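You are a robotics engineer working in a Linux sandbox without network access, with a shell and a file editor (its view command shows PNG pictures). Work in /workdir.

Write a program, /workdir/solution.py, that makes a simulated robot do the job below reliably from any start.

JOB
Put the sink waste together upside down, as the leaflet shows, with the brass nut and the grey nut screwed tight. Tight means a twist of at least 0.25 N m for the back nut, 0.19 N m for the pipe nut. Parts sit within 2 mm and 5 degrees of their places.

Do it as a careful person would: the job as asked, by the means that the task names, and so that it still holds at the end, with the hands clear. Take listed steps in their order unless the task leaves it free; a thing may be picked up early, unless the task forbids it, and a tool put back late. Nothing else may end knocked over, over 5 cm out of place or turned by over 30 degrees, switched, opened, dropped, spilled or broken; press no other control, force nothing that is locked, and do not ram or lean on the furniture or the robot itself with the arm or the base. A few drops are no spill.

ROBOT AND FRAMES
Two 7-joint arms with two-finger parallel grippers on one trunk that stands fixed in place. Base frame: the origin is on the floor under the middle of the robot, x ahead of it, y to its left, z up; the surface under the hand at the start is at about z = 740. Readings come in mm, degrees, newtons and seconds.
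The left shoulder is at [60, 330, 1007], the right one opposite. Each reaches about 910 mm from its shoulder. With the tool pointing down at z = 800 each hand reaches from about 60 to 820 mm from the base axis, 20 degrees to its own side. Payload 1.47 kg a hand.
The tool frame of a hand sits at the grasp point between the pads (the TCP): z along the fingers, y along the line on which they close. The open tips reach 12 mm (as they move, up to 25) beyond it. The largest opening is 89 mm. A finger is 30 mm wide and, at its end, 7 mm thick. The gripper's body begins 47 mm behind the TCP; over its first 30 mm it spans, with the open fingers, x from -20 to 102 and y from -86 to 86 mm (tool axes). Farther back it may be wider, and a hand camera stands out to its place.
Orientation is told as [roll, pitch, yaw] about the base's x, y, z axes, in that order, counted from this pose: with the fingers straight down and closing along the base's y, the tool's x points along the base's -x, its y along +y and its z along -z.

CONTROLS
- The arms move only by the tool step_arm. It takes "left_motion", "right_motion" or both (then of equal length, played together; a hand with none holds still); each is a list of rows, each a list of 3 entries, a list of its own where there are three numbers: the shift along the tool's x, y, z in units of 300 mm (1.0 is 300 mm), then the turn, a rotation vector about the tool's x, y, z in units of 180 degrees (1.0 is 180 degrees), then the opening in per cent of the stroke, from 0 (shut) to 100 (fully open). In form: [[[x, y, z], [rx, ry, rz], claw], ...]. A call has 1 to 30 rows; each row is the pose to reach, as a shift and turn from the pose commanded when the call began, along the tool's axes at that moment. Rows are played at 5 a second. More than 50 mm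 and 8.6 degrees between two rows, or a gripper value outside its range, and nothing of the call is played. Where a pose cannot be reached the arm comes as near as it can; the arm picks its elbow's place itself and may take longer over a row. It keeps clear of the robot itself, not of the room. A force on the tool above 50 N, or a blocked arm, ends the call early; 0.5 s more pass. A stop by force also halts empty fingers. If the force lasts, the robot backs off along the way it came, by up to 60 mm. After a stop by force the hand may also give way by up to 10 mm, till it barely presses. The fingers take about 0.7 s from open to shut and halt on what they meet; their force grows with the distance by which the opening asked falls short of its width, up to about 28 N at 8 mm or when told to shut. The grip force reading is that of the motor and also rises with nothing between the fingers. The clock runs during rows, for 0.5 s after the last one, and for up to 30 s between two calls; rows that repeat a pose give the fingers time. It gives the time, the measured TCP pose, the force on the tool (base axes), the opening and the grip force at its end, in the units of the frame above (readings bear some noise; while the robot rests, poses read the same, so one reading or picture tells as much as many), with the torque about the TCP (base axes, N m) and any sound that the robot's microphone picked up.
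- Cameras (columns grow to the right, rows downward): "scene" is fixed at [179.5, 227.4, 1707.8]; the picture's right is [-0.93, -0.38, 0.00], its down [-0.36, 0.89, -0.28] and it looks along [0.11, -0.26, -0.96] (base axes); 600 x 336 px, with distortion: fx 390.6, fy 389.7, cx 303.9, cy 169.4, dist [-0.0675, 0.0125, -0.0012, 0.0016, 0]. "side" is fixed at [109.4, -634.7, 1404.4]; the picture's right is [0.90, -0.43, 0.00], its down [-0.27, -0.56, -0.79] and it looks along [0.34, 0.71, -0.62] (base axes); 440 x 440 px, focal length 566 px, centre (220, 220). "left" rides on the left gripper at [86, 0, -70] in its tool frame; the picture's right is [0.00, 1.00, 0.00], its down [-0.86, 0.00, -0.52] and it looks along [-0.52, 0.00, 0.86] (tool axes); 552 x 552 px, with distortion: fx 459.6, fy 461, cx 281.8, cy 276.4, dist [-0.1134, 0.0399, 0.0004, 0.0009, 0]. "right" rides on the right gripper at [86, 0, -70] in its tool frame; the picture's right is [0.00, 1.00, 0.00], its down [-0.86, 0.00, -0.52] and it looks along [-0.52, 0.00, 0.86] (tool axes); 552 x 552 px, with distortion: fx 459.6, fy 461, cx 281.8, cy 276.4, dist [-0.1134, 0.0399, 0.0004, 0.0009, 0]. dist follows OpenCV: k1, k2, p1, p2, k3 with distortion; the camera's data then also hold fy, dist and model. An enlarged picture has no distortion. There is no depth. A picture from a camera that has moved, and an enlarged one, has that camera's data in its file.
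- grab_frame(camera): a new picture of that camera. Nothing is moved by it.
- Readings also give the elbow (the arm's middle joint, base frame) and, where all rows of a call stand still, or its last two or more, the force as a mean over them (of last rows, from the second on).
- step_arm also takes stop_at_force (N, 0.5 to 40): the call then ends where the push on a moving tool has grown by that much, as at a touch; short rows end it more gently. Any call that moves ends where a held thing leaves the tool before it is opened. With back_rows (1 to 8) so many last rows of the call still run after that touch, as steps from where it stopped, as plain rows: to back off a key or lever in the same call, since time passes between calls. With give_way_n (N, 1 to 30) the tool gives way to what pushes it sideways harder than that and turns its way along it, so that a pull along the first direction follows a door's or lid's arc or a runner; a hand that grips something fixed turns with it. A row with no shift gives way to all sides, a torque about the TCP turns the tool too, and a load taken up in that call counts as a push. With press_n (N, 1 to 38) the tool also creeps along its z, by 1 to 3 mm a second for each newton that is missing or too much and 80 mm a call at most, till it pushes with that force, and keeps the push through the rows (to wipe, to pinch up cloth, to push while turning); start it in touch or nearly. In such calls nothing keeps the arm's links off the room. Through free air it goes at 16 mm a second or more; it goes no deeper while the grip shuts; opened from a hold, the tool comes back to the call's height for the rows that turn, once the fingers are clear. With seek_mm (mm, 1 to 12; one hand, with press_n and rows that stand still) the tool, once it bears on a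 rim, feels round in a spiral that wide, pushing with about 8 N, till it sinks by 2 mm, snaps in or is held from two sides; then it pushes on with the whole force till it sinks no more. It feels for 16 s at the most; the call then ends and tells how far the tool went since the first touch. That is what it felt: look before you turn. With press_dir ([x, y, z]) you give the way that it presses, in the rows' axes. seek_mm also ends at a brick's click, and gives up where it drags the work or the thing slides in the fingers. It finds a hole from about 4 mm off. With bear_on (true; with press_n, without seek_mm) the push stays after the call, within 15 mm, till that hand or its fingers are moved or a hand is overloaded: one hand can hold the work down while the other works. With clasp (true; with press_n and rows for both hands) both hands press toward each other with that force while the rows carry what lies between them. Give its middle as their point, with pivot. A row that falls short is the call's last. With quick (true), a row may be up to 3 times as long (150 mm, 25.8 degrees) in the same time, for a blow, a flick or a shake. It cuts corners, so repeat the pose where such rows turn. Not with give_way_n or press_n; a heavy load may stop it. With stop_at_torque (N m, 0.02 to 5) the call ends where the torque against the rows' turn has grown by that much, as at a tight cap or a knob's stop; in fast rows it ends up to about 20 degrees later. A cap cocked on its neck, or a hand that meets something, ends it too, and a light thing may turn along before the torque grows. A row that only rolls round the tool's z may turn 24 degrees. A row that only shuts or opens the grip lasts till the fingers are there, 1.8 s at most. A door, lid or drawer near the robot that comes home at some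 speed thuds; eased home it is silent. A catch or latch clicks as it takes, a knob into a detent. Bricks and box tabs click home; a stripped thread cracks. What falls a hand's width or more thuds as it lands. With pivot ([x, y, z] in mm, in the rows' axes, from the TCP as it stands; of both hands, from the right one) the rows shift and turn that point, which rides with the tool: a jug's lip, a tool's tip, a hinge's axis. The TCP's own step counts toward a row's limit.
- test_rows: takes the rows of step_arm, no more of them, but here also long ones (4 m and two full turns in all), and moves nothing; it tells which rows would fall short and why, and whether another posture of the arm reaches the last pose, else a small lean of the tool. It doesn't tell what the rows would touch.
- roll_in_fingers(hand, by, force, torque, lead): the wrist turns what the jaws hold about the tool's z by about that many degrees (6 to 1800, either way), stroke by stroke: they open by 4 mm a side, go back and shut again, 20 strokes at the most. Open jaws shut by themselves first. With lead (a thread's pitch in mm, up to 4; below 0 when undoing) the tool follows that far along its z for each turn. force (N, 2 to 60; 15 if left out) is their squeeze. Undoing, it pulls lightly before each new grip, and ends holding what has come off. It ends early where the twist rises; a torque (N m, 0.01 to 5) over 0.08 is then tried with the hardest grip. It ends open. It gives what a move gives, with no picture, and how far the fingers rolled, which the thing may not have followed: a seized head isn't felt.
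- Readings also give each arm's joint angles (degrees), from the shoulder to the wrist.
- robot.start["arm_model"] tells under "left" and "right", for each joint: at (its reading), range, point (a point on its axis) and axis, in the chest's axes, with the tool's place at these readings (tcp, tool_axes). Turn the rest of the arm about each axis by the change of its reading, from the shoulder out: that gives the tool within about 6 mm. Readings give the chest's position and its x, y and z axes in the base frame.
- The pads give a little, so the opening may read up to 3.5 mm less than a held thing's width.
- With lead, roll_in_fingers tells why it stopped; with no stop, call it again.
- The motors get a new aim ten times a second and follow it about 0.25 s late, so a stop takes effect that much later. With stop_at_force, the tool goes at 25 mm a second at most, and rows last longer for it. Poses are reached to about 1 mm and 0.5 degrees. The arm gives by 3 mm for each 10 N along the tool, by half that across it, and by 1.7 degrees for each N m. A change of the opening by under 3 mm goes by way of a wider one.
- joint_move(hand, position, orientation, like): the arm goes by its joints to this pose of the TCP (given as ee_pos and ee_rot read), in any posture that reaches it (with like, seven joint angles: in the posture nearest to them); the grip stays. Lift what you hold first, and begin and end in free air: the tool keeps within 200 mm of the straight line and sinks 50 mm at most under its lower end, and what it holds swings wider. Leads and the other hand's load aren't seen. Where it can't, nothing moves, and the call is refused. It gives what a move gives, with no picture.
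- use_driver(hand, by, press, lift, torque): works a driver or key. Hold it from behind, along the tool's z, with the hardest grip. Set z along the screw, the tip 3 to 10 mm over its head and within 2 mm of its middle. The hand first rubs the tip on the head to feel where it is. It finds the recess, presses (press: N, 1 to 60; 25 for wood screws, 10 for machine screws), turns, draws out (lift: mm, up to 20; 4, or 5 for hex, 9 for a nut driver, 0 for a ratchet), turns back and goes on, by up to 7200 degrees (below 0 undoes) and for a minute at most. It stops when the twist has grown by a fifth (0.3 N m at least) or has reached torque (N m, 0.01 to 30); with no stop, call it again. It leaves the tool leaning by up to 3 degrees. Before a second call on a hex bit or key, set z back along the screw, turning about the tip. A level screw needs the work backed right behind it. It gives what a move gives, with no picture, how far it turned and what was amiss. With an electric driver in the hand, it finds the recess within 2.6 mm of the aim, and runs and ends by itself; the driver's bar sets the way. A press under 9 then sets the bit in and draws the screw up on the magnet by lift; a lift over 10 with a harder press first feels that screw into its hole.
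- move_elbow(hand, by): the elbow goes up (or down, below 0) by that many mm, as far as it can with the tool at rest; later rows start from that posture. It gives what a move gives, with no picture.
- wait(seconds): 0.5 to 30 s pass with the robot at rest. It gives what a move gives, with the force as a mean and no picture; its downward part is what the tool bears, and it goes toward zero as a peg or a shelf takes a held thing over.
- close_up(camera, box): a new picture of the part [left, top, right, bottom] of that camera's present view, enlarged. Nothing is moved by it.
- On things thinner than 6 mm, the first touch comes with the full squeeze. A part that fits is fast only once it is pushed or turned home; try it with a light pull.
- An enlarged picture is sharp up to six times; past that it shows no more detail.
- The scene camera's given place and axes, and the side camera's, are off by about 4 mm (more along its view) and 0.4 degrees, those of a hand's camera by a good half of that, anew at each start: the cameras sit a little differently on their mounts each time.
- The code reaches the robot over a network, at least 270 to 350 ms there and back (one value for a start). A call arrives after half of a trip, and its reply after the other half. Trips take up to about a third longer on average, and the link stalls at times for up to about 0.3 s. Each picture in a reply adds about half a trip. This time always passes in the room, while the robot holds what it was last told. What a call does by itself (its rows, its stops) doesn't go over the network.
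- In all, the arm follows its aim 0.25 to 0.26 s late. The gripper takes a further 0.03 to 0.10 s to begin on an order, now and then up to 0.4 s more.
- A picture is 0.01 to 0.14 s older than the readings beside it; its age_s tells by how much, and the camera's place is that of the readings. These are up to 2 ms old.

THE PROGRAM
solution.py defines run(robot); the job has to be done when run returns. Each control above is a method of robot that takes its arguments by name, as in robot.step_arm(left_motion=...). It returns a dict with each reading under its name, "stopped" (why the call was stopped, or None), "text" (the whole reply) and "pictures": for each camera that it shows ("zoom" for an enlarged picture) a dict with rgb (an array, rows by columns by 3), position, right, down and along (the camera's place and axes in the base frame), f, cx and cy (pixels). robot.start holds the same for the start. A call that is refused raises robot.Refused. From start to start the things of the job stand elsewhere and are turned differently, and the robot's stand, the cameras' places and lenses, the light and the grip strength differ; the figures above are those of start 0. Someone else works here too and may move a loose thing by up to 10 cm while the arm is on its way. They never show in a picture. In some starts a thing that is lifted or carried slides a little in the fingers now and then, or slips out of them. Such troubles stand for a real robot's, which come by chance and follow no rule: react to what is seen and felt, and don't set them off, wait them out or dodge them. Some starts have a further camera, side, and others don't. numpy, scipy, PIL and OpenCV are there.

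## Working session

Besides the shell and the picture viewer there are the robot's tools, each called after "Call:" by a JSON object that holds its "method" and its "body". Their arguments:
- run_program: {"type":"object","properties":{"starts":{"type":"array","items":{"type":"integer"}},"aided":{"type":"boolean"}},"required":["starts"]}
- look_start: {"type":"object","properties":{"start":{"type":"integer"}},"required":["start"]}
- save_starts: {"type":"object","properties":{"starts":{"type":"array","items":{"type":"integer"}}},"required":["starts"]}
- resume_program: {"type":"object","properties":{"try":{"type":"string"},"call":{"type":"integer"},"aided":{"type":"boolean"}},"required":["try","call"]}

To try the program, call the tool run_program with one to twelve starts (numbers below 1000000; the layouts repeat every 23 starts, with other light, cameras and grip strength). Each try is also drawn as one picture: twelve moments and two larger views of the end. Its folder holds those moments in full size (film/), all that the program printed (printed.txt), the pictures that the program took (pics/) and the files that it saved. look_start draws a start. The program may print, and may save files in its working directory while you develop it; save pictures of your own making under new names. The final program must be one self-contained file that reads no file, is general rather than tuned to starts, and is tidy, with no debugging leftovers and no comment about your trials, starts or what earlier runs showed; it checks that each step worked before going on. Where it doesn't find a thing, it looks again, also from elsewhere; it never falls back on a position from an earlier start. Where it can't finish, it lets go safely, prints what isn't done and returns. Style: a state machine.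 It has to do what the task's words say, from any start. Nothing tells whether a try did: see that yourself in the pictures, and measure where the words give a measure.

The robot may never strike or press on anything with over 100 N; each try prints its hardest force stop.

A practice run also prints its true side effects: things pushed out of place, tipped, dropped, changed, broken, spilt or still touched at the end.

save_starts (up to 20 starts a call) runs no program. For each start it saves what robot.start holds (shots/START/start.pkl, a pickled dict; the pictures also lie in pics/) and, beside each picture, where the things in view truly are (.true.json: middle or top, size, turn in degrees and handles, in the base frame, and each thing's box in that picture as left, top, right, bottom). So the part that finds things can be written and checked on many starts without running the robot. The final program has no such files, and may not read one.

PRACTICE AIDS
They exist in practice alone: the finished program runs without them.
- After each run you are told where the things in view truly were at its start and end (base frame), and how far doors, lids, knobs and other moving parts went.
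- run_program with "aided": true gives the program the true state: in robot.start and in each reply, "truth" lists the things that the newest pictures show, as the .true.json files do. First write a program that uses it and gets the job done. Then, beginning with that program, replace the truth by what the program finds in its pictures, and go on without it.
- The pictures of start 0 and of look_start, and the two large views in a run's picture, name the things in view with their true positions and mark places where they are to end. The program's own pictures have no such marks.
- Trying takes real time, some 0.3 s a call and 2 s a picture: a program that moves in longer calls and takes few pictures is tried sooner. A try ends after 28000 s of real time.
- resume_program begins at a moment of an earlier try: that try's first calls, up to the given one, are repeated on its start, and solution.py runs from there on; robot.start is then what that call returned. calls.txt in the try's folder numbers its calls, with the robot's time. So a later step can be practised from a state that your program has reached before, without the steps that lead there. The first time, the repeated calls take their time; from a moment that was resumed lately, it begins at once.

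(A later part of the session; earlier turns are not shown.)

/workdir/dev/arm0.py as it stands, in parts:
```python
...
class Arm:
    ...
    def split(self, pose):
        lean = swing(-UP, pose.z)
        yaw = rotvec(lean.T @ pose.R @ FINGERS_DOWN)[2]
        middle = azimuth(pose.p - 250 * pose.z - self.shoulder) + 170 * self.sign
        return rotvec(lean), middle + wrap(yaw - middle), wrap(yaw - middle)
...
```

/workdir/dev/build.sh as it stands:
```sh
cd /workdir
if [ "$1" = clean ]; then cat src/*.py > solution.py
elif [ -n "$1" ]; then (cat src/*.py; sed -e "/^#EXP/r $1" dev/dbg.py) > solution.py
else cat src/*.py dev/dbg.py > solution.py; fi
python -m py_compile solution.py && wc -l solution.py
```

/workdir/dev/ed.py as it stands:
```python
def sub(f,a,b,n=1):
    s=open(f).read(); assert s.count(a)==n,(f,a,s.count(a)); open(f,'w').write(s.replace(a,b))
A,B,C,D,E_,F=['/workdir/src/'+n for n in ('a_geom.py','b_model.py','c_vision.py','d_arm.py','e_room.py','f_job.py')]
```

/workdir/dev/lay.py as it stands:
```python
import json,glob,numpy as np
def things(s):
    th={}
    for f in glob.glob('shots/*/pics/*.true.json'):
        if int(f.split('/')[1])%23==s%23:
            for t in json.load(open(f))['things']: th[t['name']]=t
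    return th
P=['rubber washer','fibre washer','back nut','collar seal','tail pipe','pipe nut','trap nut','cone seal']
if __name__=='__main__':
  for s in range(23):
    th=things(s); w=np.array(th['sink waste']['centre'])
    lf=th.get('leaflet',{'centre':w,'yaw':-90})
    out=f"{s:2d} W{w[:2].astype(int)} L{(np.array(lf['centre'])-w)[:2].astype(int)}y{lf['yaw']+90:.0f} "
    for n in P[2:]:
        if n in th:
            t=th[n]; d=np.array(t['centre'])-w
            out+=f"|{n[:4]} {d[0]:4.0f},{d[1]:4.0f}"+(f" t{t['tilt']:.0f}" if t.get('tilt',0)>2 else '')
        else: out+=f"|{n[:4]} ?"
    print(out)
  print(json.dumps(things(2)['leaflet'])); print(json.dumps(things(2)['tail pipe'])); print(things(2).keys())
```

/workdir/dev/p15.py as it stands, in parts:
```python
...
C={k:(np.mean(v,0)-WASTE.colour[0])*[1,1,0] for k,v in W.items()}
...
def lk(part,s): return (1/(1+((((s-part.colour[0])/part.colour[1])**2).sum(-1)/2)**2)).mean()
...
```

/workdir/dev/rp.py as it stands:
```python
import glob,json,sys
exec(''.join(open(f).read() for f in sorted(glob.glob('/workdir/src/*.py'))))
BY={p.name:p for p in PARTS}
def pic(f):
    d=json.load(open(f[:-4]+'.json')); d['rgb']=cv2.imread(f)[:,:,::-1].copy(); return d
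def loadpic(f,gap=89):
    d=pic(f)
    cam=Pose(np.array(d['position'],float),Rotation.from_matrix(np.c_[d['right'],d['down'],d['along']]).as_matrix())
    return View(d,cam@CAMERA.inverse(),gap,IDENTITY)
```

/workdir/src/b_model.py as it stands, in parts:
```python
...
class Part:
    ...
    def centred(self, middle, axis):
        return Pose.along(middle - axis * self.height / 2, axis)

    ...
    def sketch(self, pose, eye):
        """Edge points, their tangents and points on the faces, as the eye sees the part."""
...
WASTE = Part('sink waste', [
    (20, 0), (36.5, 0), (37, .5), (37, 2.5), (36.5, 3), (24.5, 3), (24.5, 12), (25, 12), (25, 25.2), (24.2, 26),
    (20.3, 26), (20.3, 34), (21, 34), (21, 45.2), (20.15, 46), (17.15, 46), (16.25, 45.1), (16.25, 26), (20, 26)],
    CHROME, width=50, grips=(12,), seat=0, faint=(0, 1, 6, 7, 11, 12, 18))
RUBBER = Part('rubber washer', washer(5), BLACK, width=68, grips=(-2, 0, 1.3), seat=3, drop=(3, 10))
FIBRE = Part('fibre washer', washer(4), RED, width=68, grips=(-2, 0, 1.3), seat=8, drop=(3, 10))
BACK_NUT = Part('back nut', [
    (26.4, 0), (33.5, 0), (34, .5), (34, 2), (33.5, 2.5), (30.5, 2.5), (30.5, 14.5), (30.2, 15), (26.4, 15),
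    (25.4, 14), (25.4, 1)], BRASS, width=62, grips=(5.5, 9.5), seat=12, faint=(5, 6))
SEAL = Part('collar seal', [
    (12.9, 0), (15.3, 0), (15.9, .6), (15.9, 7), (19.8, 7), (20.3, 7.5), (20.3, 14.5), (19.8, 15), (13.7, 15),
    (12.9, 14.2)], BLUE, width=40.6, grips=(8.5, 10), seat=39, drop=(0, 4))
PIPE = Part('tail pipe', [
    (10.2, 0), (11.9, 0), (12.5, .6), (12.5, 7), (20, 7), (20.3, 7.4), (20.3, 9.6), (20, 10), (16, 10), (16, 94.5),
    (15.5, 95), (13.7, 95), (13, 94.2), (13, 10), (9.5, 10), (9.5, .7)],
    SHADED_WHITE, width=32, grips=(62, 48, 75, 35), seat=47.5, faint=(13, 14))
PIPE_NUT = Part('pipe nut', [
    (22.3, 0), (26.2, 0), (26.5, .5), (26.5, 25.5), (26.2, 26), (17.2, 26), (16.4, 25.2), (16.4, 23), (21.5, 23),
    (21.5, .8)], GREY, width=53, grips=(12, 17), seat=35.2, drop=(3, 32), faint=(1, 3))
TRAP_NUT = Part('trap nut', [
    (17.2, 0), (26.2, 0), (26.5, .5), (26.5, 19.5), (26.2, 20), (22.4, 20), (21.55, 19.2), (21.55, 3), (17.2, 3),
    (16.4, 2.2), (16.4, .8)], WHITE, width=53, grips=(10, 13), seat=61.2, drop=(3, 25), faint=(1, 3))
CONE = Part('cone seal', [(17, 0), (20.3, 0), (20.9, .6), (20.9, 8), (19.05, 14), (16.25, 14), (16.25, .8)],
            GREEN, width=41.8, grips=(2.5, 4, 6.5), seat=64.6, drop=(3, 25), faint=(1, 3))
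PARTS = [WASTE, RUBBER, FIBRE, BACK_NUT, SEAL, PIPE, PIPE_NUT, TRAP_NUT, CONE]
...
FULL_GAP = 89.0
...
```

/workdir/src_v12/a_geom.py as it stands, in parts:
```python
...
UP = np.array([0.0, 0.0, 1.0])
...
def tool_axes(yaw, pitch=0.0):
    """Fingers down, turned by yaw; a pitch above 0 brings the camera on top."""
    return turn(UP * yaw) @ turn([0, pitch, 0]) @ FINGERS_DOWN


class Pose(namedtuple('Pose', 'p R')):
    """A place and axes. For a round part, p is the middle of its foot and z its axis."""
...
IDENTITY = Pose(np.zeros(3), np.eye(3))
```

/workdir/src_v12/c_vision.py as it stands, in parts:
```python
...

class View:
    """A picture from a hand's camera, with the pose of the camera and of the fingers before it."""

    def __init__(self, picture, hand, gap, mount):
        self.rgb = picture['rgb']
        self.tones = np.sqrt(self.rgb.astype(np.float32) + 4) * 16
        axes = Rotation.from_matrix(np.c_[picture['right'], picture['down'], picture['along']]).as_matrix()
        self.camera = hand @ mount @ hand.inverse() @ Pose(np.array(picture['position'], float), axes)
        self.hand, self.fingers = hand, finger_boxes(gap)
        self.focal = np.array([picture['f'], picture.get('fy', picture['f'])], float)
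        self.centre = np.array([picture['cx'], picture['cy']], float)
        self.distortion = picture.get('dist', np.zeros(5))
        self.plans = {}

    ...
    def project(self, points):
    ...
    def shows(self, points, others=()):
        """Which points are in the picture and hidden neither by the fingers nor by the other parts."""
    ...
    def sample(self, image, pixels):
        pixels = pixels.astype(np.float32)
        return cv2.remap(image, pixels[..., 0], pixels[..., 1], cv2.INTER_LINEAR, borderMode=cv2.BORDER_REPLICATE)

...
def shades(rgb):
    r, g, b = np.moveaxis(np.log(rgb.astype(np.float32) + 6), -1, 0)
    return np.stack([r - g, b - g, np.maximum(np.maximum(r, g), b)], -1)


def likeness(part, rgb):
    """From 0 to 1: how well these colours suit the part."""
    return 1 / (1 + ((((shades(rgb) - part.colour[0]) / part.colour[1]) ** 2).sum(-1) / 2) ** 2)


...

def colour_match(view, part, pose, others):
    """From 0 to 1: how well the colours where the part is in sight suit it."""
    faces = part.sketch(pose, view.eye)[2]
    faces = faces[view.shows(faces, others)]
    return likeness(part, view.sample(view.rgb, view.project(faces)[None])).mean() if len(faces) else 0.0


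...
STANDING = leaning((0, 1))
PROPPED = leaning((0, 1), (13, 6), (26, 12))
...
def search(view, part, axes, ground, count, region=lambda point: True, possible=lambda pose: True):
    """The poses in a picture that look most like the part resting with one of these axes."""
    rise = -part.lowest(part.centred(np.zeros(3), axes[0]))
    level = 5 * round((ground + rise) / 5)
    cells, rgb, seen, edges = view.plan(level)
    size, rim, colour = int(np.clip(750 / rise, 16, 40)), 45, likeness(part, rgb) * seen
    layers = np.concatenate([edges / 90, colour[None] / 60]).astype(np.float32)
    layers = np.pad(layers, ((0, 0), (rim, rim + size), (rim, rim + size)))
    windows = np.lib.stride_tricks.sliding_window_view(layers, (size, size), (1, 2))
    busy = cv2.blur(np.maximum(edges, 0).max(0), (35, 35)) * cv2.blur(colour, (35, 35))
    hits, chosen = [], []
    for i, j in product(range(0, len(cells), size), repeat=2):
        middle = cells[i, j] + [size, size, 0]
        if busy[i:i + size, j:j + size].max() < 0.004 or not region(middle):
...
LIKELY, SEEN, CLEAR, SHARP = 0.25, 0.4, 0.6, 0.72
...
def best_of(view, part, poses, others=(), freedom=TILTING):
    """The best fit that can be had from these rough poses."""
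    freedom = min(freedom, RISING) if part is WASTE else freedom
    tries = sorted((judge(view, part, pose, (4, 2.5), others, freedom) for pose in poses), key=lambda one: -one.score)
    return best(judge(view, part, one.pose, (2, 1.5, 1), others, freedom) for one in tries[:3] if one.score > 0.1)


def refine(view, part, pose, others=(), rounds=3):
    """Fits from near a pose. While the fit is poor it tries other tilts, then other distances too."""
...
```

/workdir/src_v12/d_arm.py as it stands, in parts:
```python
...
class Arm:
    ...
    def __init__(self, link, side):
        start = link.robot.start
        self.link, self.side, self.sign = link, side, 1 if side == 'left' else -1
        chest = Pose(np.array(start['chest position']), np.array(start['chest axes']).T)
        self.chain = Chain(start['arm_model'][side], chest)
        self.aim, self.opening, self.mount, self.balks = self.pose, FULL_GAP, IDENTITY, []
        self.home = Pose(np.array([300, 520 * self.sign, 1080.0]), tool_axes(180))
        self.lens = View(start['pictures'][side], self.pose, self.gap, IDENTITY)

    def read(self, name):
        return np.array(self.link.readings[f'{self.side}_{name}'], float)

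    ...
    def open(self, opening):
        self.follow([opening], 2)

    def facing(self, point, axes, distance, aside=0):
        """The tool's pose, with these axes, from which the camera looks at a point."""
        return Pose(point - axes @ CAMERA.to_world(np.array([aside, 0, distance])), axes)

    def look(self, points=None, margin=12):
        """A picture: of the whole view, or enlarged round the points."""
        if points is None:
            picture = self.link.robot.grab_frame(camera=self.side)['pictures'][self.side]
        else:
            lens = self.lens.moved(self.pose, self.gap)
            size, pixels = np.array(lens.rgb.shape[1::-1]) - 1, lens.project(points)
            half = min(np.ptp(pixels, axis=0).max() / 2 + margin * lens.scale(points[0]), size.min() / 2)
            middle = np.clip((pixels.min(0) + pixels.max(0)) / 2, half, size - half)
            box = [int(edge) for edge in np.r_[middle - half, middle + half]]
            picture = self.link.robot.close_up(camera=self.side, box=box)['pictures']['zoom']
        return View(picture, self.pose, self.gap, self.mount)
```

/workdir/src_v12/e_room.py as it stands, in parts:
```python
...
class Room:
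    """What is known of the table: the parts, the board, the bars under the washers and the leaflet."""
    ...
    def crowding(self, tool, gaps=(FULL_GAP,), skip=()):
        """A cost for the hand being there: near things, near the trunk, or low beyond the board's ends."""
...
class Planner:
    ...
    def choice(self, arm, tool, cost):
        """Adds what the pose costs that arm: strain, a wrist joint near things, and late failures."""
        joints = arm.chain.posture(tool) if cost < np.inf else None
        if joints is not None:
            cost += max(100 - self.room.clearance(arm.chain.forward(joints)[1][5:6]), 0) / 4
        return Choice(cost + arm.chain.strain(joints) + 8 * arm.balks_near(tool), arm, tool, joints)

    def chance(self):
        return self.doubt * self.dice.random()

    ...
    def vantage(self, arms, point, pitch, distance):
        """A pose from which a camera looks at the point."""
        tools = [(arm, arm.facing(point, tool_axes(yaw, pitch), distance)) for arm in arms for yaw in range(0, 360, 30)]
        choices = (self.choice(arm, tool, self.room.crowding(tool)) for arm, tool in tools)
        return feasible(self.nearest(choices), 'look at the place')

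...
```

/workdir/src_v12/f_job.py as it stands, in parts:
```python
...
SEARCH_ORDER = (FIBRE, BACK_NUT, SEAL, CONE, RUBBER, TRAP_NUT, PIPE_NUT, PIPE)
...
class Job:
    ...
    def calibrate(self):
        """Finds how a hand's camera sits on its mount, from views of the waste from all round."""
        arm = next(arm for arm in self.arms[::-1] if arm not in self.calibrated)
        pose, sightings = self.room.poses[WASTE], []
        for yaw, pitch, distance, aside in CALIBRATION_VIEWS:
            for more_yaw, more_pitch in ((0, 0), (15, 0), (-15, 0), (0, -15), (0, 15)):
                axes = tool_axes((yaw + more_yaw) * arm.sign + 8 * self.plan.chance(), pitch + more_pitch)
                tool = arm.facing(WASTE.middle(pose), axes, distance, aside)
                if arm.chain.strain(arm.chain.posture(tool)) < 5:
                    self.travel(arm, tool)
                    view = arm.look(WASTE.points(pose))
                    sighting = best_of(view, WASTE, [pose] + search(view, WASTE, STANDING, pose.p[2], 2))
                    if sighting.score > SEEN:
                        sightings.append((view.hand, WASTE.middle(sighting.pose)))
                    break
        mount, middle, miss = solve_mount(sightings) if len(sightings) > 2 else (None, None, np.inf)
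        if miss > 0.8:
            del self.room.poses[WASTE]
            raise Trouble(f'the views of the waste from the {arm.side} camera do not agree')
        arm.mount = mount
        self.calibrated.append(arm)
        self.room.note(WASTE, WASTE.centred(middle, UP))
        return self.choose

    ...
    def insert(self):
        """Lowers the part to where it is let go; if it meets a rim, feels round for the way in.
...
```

View /workdir/view/m212b.png

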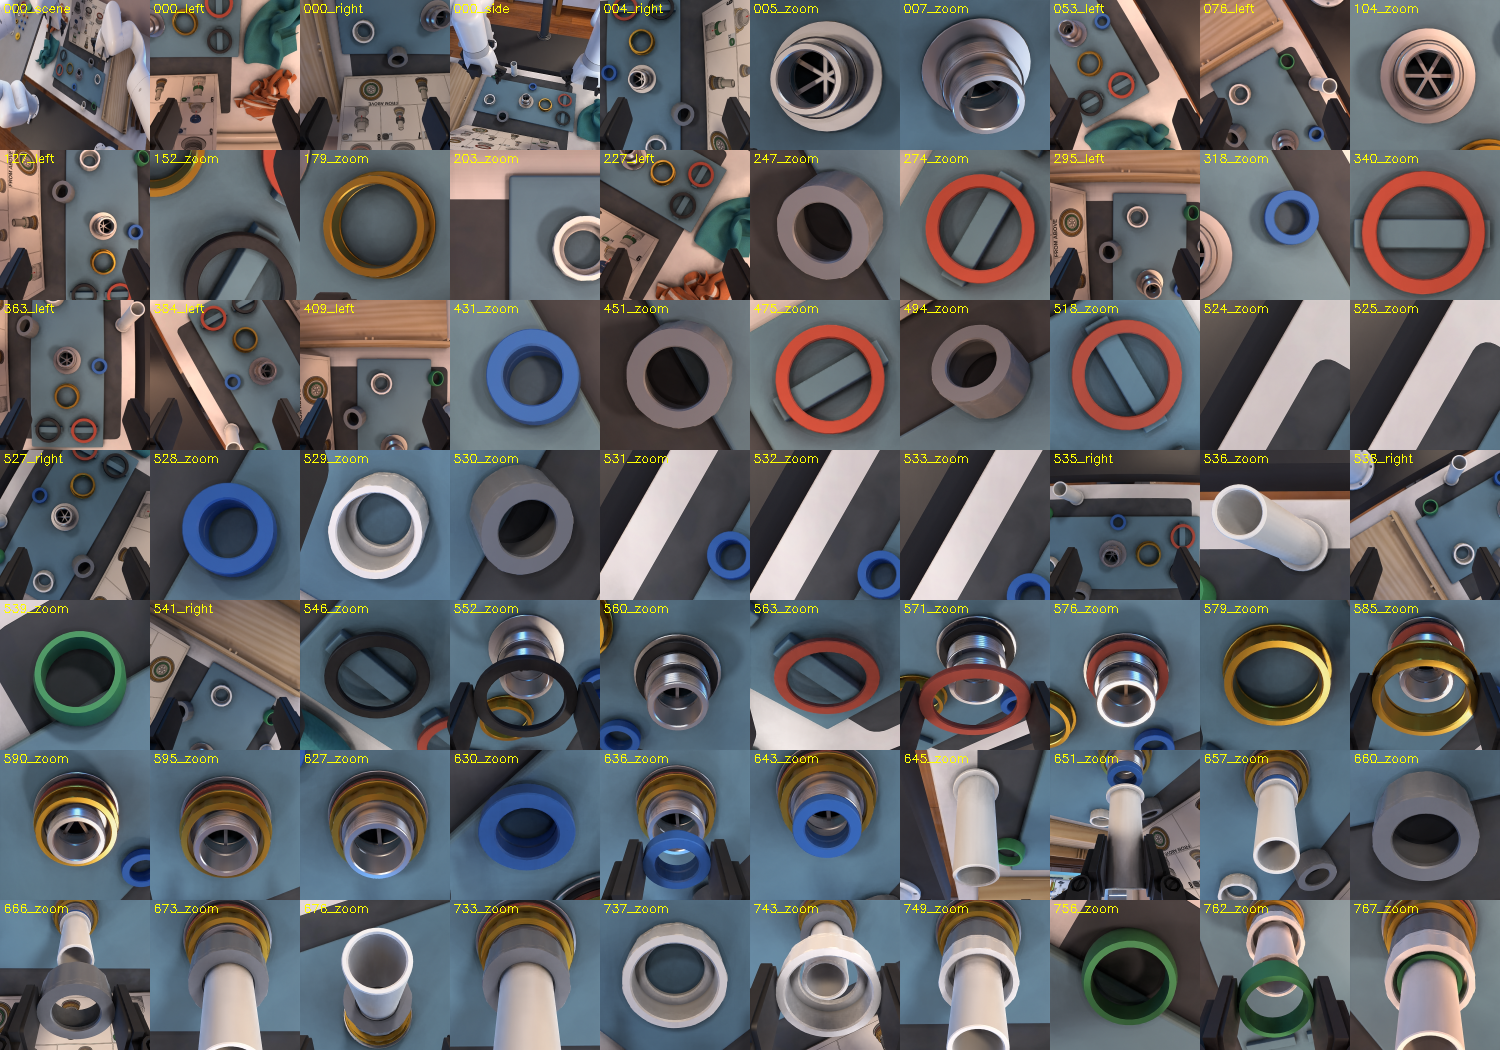

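```bash
cd /workdir && export OMP_NUM_THREADS=1 && rm -rf src_v12 && cp -r src src_v12 && python - <<'E'
import sys; sys.path.insert(0,'dev')
from ed import *
sub(C,'''class View:
    """A picture from a hand's camera, with the pose of the camera and of the fingers before it."""

    def __init__(self, picture, hand, gap, mount):
        self.rgb = picture['rgb']
''','''# A cast is what the light and a camera add to the middle and to the spread of a part's colour.
UNKNOWN_CAST = np.array([(0, 0, 0), (0.08, 0.08, 0)])


class View:
    """A picture from a hand's camera, with the pose of the camera and of the fingers before it."""

    def __init__(self, picture, hand, gap, mount, cast):
        self.rgb, self.cast = picture['rgb'], cast
''')
sub(C,'''def likeness(part, rgb):
    """From 0 to 1: how well these colours suit the part."""
    return 1 / (1 + ((((shades(rgb) - part.colour[0]) / part.colour[1]) ** 2).sum(-1) / 2) ** 2)
''','''def likeness(view, part, rgb):
    """From 0 to 1: how well these colours of a picture suit the part."""
    middle, width = part.colour + view.cast
    return 1 / (1 + ((((shades(rgb) - middle) / width) ** 2).sum(-1) / 2) ** 2)
''')
sub(C,'''def colour_match(view, part, pose, others):
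    """From 0 to 1: how well the colours where the part is in sight suit it."""
    faces = part.sketch(pose, view.eye)[2]
    faces = faces[view.shows(faces, others)]
    return likeness(part, view.sample(view.rgb, view.project(faces)[None])).mean() if len(faces) else 0.0
''','''def face_colours(view, part, pose, others=()):
    """The colours of a picture where the part is in sight."""
    faces = part.sketch(pose, view.eye)[2]
    return view.sample(view.rgb, view.project(faces)[None])[0, view.shows(faces, others)]


def colour_match(view, part, pose, others):
    colours = face_colours(view, part, pose, others)
    return likeness(view, part, colours).mean() if len(colours) else 0.0


def cast_on_waste(view, pose):
    """The cast of a picture, as the colourless waste shows it."""
    tint = np.median(shades(face_colours(view, WASTE, pose)), axis=0) - WASTE.colour[0]
    return np.array([tint * [1, 1, 0], np.zeros(3)])
''')
sub(C,"likeness(part, rgb) * seen","likeness(view, part, rgb) * seen")
sub(D,'''        self.aim, self.opening, self.mount, self.balks = self.pose, FULL_GAP, IDENTITY, []
''','''        self.aim, self.opening, self.balks = self.pose, FULL_GAP, []
        self.mount, self.cast = IDENTITY, UNKNOWN_CAST
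''')
sub(D,"self.pose, self.gap, IDENTITY)","self.pose, self.gap, self.mount, self.cast)")
sub(D,"View(picture, self.pose, self.gap, self.mount)","View(picture, self.pose, self.gap, self.mount, self.cast)")
sub(F,'''"""Finds how a hand's camera sits on its mount, from views of the waste from all round."""''','''"""Finds how a hand's camera sits on its mount, and its cast, from views of the waste from all round."""''')
sub(F,"pose, sightings = self.room.poses[WASTE], []","pose, sightings, casts = self.room.poses[WASTE], [], []")
sub(F,'''                        sightings.append((view.hand, WASTE.middle(sighting.pose)))
''','''                        sightings.append((view.hand, WASTE.middle(sighting.pose)))
                        casts.append(cast_on_waste(view, sighting.pose))
''')
sub(F,"        arm.mount = mount\n","        arm.mount, arm.cast = mount, np.mean(casts, axis=0)\n")
sub(E_,'''        """A pose from which a camera looks at the point."""
        tools = [(arm, arm.facing(point, tool_axes(yaw, pitch), distance)) for arm in arms for yaw in range(0, 360, 30)]
        choices = (self.choice(arm, tool, self.room.crowding(tool)) for arm, tool in tools)
''','''        """A pose from which a camera looks at the point. In doubt, the two cameras take turns."""
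        tools = [(arm, arm.facing(point, tool_axes(yaw, pitch), distance)) for arm in arms for yaw in range(0, 360, 30)]
        mistrust = {arm: 2 * self.chance() for arm in arms}
        choices = (self.choice(arm, tool, self.room.crowding(tool) + mistrust[arm]) for arm, tool in tools)
''')
E
head -5 src/c_vision.py; grep -n "View\|best_of\|look\|cast" dev/mock.py | head -30
sed -i 's/gap,IDENTITY)/gap,IDENTITY,UNKNOWN_CAST)/' dev/rp.py
cat >> dev/p15.py <<'E'
print()
for part in PARTS:
    S=[r for r in R if r['name']==part.name and r['edge']>0.62 and r['score']>0.45 and (r['start'],r['side']) in C]
    K=np.array([C[r['start'],r['side']] for r in S]); res=[]
    for d in product((-0.02,0,0.02),(-0.08,-0.06,-0.04,-0.02,0,0.02)):
        b=np.array([lk(part,r['sh']-k-[*d,0]) for r,k in zip(S,K)]); res.append((np.sort(b)[:len(b)//30].mean().round(3),d,np.percentile(b,[0,1,5,50]).round(2).tolist()))
    print(part.name,[r for r in res if r[1]==(0,0)],max(res))
E
python dev/p15.py | tail -9
```

```text
# ---------------------------------------------------------------- pictures

# A cast is what the light and a camera add to the middle and to the spread of a part's colour.
UNKNOWN_CAST = np.array([(0, 0, 0), (0.08, 0.08, 0)])

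147:def look(self,points=None,margin=12):
149:Arm.look=look
157:def best_of(view,part,poses,others=(),freedom=5):
161:def refine(view,part,pose,others=(),rounds=3): return best_of(view,part,[pose])
sink waste [(np.float64(0.597), (0, 0), [0.51, 0.59, 0.66, 0.79])] (np.float64(0.6), (-0.02, 0), [0.49, 0.59, 0.66, 0.79])
rubber washer [(np.float64(0.512), (0, 0), [0.41, 0.5, 0.6, 0.76])] (np.float64(0.524), (0, -0.02), [0.4, 0.52, 0.61, 0.76])
fibre washer [(np.float64(0.7), (0, 0), [0.62, 0.68, 0.76, 0.91])] (np.float64(0.706), (0, 0.02), [0.63, 0.69, 0.76, 0.91])
back nut [(np.float64(0.462), (0, 0), [0.38, 0.44, 0.54, 0.74])] (np.float64(0.475), (0, -0.08), [0.4, 0.45, 0.55, 0.77])
collar seal [(np.float64(0.503), (0, 0), [0.32, 0.47, 0.71, 0.89])] (np.float64(0.515), (0.02, 0), [0.33, 0.48, 0.7, 0.89])
tail pipe [(np.float64(0.54), (0, 0), [0.42, 0.53, 0.61, 0.81])] (np.float64(0.546), (-0.02, 0), [0.45, 0.55, 0.61, 0.79])
pipe nut [(np.float64(0.453), (0, 0), [0.25, 0.4, 0.63, 0.84])] (np.float64(0.528), (0.02, -0.06), [0.38, 0.53, 0.6, 0.82])
trap nut [(np.float64(0.538), (0, 0), [0.45, 0.54, 0.58, 0.86])] (np.float64(0.555), (-0.02, 0), [0.47, 0.56, 0.61, 0.84])
cone seal [(np.float64(0.557), (0, 0), [0.49, 0.55, 0.61, 0.78])] (np.float64(0.558), (0.02, 0.02), [0.5, 0.56, 0.61, 0.77])
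```

```bash
cd /workdir && export OMP_NUM_THREADS=1 && cat > dev/p16.py <<'E'
import pickle,re
exec(open('dev/rp.py').read())
D='runs/049_start212/pics/'
casts=[]
for n in (30,32,36,40,42,45):
    v=loadpic(D+f'{n:03d}_zoom.png'); p=WASTE.centred(np.array((380,-10,771.)),UP)
    s=best_of(v,WASTE,[p]+search(v,WASTE,STANDING,p.p[2],2)); print(n,round(s.score,2),end='; '); casts.append(cast_on_waste(v,s.pose))
cast=np.mean(casts,0); print(cast.round(2))
T={RUBBER:(430,175,758),FIBRE:(335,175,758),BACK_NUT:(380,85,755),SEAL:(296,6,755),TRAP_NUT:(416,-185,758),PIPE_NUT:(484,-97,760),PIPE:(229,-109,787),CONE:(269,-198,752)}
for f in ('053','062','067','072','076','080'):
    v=loadpic(D+f+'_left.png'); v.cast=cast; out=[]
    for part in SEARCH_ORDER:
        for p in search(v,part,PROPPED,748,3):
            s=refine(v,part,p,rounds=1)
            if s.score>LIKELY: out.append((part.name,round(float(s.score),2),int(np.linalg.norm(part.middle(s.pose)-T[part]))))
    print(f,out)
for f,part in [('058',RUBBER),('064',RUBBER),('054',FIBRE),('055',BACK_NUT),('056',SEAL),('081',TRAP_NUT),('082',PIPE_NUT)]:
    v=loadpic(D+f+'_zoom.png'); v.cast=cast; s=refine(v,part,part.centred(np.array(T[part],float),UP)); print(part.name,round(s.score,2),round(float(colour_match(v,part,s.pose,())),2),end='; ')
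print()
def load(f,tint):
    d=pickle.load(open(f,'rb')); v=View.__new__(View); v.rgb=np.clip(cv2.imdecode(d['rgb'],1)*np.exp([tint[0],0,tint[1]]),0,255).astype(np.uint8); v.cast=UNKNOWN_CAST; v.tones=np.sqrt(v.rgb.astype(np.float32)+4)*16
    v.camera,v.hand=Pose(*d['camera']),Pose(*d['hand']); v.fingers,v.focal,v.centre,v.distortion,v.plans=d['fingers'],d['focal'],d['centre'],d['distortion'],{}
    return v
dirs={}
for f in sorted(glob.glob('runs/*/v030.pkl')): dirs.setdefault(int(re.search(r'start(\d+)',f)[1]),f[:-8])
def one(a):
    D,tint=a
    m=re.search(r'MOUNT \d+ \[.*?\] \[.*?\] \[(.*?)\]',open(D+'printed.txt').read()); true=np.array(m[1].split(),float)
    v=load(D+'v001.pkl',tint); room=Room(); out=[]
    for p in search(v,WASTE,STANDING,748,3,room.before_leaflet,partial(room.possible,WASTE)):
        s=refine(v,WASTE,p,rounds=1); out.append((round(float(s.score),2),s.pose is not None and np.linalg.norm(WASTE.middle(s.pose)-true)<15))
    return D,max([s for s,ok in out if ok],default=0),max([s for s,ok in out if not ok],default=0),bool(out and out[0][1])
from multiprocessing import Pool
with Pool(2) as P:
    for tint in ((0,0),(0.2,-0.15),(-0.2,0.15),(0.12,0.12),(-0.12,-0.12)):
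        R=P.map(one,[(d,tint) for d in dirs.values()])
        print(tint,'true',np.percentile([r[1] for r in R],[0,2,10,50]).round(2),'false',np.percentile([r[2] for r in R],[50,90,100]).round(2),'first',sum(r[3] for r in R),len(R),[r for r in R if r[1]<0.25][:4])
E
time python dev/p16.py
```

```text
30 0.76; 32 0.79; 36 0.76; 40 0.75; 42 0.81; 45 0.76; [[ 0.17 -0.12  0.  ]
 [ 0.    0.    0.  ]]
053 [('fibre washer', 0.68, 1), ('back nut', 0.73, 2), ('collar seal', 0.67, 2), ('rubber washer', 0.75, 1), ('trap nut', 0.46, 173), ('trap nut', 0.37, 163), ('pipe nut', 0.49, 133), ('pipe nut', 0.41, 122)]
062 [('fibre washer', 0.66, 2), ('back nut', 0.68, 2), ('collar seal', 0.71, 2), ('rubber washer', 0.75, 1), ('trap nut', 0.49, 174), ('trap nut', 0.36, 191), ('pipe nut', 0.44, 136), ('pipe nut', 0.37, 132), ('tail pipe', 0.4, 188)]
067 [('back nut', 0.63, 2), ('back nut', 0.39, 336), ('collar seal', 0.74, 2), ('cone seal', 0.86, 2), ('trap nut', 0.42, 182), ('trap nut', 0.7, 3), ('trap nut', 0.27, 114), ('pipe nut', 0.69, 2), ('pipe nut', 0.54, 141), ('pipe nut', 0.48, 108), ('tail pipe', 0.4, 181), ('tail pipe', 0.35, 190), ('tail pipe', 0.31, 201)]
072 [('fibre washer', 0.73, 2), ('back nut', 0.71, 2), ('collar seal', 0.6, 2), ('cone seal', 0.88, 3), ('rubber washer', 0.34, 189), ('trap nut', 0.67, 2), ('trap nut', 0.42, 179), ('pipe nut', 0.44, 132), ('pipe nut', 0.38, 109), ('tail pipe', 0.67, 2), ('tail pipe', 0.33, 180), ('tail pipe', 0.35, 181)]
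076 [('collar seal', 0.73, 4), ('cone seal', 0.58, 7), ('trap nut', 0.68, 2), ('trap nut', 0.3, 234), ('pipe nut', 0.55, 109), ('pipe nut', 0.29, 237), ('pipe nut', 0.74, 2), ('tail pipe', 0.36, 192), ('tail pipe', 0.72, 2)]
080 [('back nut', 0.62, 328), ('cone seal', 0.26, 320), ('cone seal', 0.87, 2), ('trap nut', 0.67, 2), ('trap nut', 0.28, 168), ('pipe nut', 0.31, 10), ('pipe nut', 0.69, 109), ('pipe nut', 0.45, 137), ('tail pipe', 0.32, 203), ('tail pipe', 0.36, 343)]
rubber washer 0.83 0.9; rubber washer 0.79 0.9; fibre washer 0.82 0.97; back nut 0.81 0.75; collar seal 0.8 0.94; trap nut 0.82 0.93; pipe nut 0.83 0.79; 
(0, 0) true [0.39 0.43 0.5  0.59] false [0.2  0.4  0.47] first 110 112 []
(0.2, -0.15) true [0.   0.07 0.38 0.53] false [0.24 0.28 0.34] first 92 112 [('runs/025_start0/', 0, 0.3, False), ('runs/025_start2/', 0, 0.32, False), ('runs/037_start157/', 0, 0.26, False)]
(-0.2, 0.15) true [0.39 0.42 0.49 0.59] false [0.18 0.41 0.47] first 111 112 []
(0.12, 0.12) true [0.4  0.43 0.51 0.6 ] false [0.24 0.4  0.46] first 109 112 []
(-0.12, -0.12) true [0.38 0.42 0.5  0.59] false [0.2  0.35 0.47] first 111 112 []
real	2m25.281s
user	3m51.520s
sys	0m0.673s
```

```bash
cd /workdir && export OMP_NUM_THREADS=1 && sh dev/build.sh clean && python dev/lint.py 2>&1 | tail -7; time python dev/mock.py -t drop,move 12:20 2>&1 | tail -12 | cut -c1-260; sh dev/build.sh clean
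```

```text
1919 solution.py
UNDEFINED self in top
UNDEFINED pose in top
unused globals ['run']
unknown attributes ['R', '_replace', 'most_twist', 'p', 'pitch', 'score']
unused attributes ['__init__', '__matmul__', 'spot_cost', 'way', 'way_cost']
long lines []
== 13 L13 ok t714 cpu23 approaches 11 setdowns 0 ['drop tail pipe 1', 'drop pipe nut 1', 'move cone seal', 'drop cone seal 1'] 
     Setback: moving the pipe nut: the held thing left the tool
     Setback: moving the cone seal: the held thing left the tool
== 14 L14 ok t681 cpu27 approaches 11 setdowns 0 ['drop rubber washer 1', 'drop fibre washer 1', 'move tail pipe', 'move cone seal'] 
     Setback: moving the rubber washer: the held thing left the tool
     Setback: the fibre washer has left the fingers
== 15 L15 ok t667 cpu26 approaches 11 setdowns 0 ['move pipe nut', 'move pipe nut', 'move trap nut', 'move cone seal'] 
== 16 L16 ok t674 cpu27 approaches 12 setdowns 0 ['move rubber washer', 'move rubber washer', 'move rubber washer', 'move cone seal'] 
== 17 L17 ok t640 cpu33 approaches 11 setdowns 0 ['move tail pipe', 'move tail pipe', 'move tail pipe', 'move tail pipe'] 
== 18 L18 ok t632 cpu24 approaches 9 setdowns 0 ['drop back nut 1', 'move cone seal'] 
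     Setback: moving the back nut: the held thing left the tool
== 19 L19 ok t675 cpu27 approaches 11 setdowns 0 ['move pipe nut', 'move trap nut', 'move trap nut', 'move trap nut'] 
1919 solution.py
real	1m57.805s
user	3m20.591s
sys	0m0.364s
```

Call:
{"method": "run_program", "body": {"starts": [212]}}

```text
start 212: the program ran to its end; ended at 715 s after 286 calls; force stops 0; side effects: none; picture: runs/050_start212/film.png
truly, at the start (base frame, mm): rubber washer middle [430.0, 175.0, 758.0], turned -90.0 degrees; fibre washer middle [335.0, 175.0, 758.0], turned -90.0 degrees; collar seal middle [296.0, 6.0, 755.0], turned -117.0 degrees; tail pipe middle [229.0, -109.0, 787.0], turned -88.0 degrees; trap nut middle [416.0, -185.0, 758.0], turned 88.0 degrees; cone seal middle [269.0, -198.0, 752.0], turned 151.0 degrees; back nut middle [380.0, 85.0, 755.0], turned 16.0 degrees; pipe nut middle [484.0, -97.0, 760.0], turned 145.0 degrees; sink waste middle [380.0, -10.0, 771.0], turned -90.0 degrees; leaflet middle [643.0, -41.0, 873.0], turned -88.0 degrees; teal cloth middle [383.0, 334.0, 758.0]; parts board middle [380.0, -10.0, 748.0], turned -90.0 degrees; linen tray middle [480.0, -390.0, 763.0], turned -90.0 degrees; orange towel middle [624.0, 346.0, 760.0]
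truly, at the end (base frame, mm): rubber washer middle [380.0, -6.0, 753.0], turned -163.0 degrees; fibre washer middle [379.0, -6.0, 758.0], turned -179.0 degrees; collar seal middle [379.0, -6.0, 794.0], turned -140.0 degrees; tail pipe middle [379.0, -6.0, 843.0], turned -95.0 degrees; trap nut middle [379.0, -6.0, 819.0], turned 88.0 degrees; cone seal middle [380.0, -6.0, 820.0], turned -164.0 degrees; back nut middle [379.0, -7.0, 767.0], turned -48.0 degrees; pipe nut middle [379.0, -7.0, 796.0], turned 153.0 degrees; divider middle [390.0, -550.0, 774.0], turned 0.0 degrees; divider middle [390.0, -595.0, 774.0], turned 0.0 degrees; divider middle [390.0, -640.0, 774.0], turned 0.0 degrees; slotted block middle [390.0, -595.0, 749.0], turned 0.0 degrees; teal cloth middle [383.0, 334.0, 758.0]; linen tray middle [480.0, -390.0, 763.0], turned -90.0 degrees
The sink waste is put together, and both nuts are tight.
```

```bash
cd /workdir && cp -r src src_v13 && cp solution.py dev/solution_v13.py
```

```text
(no output)
```

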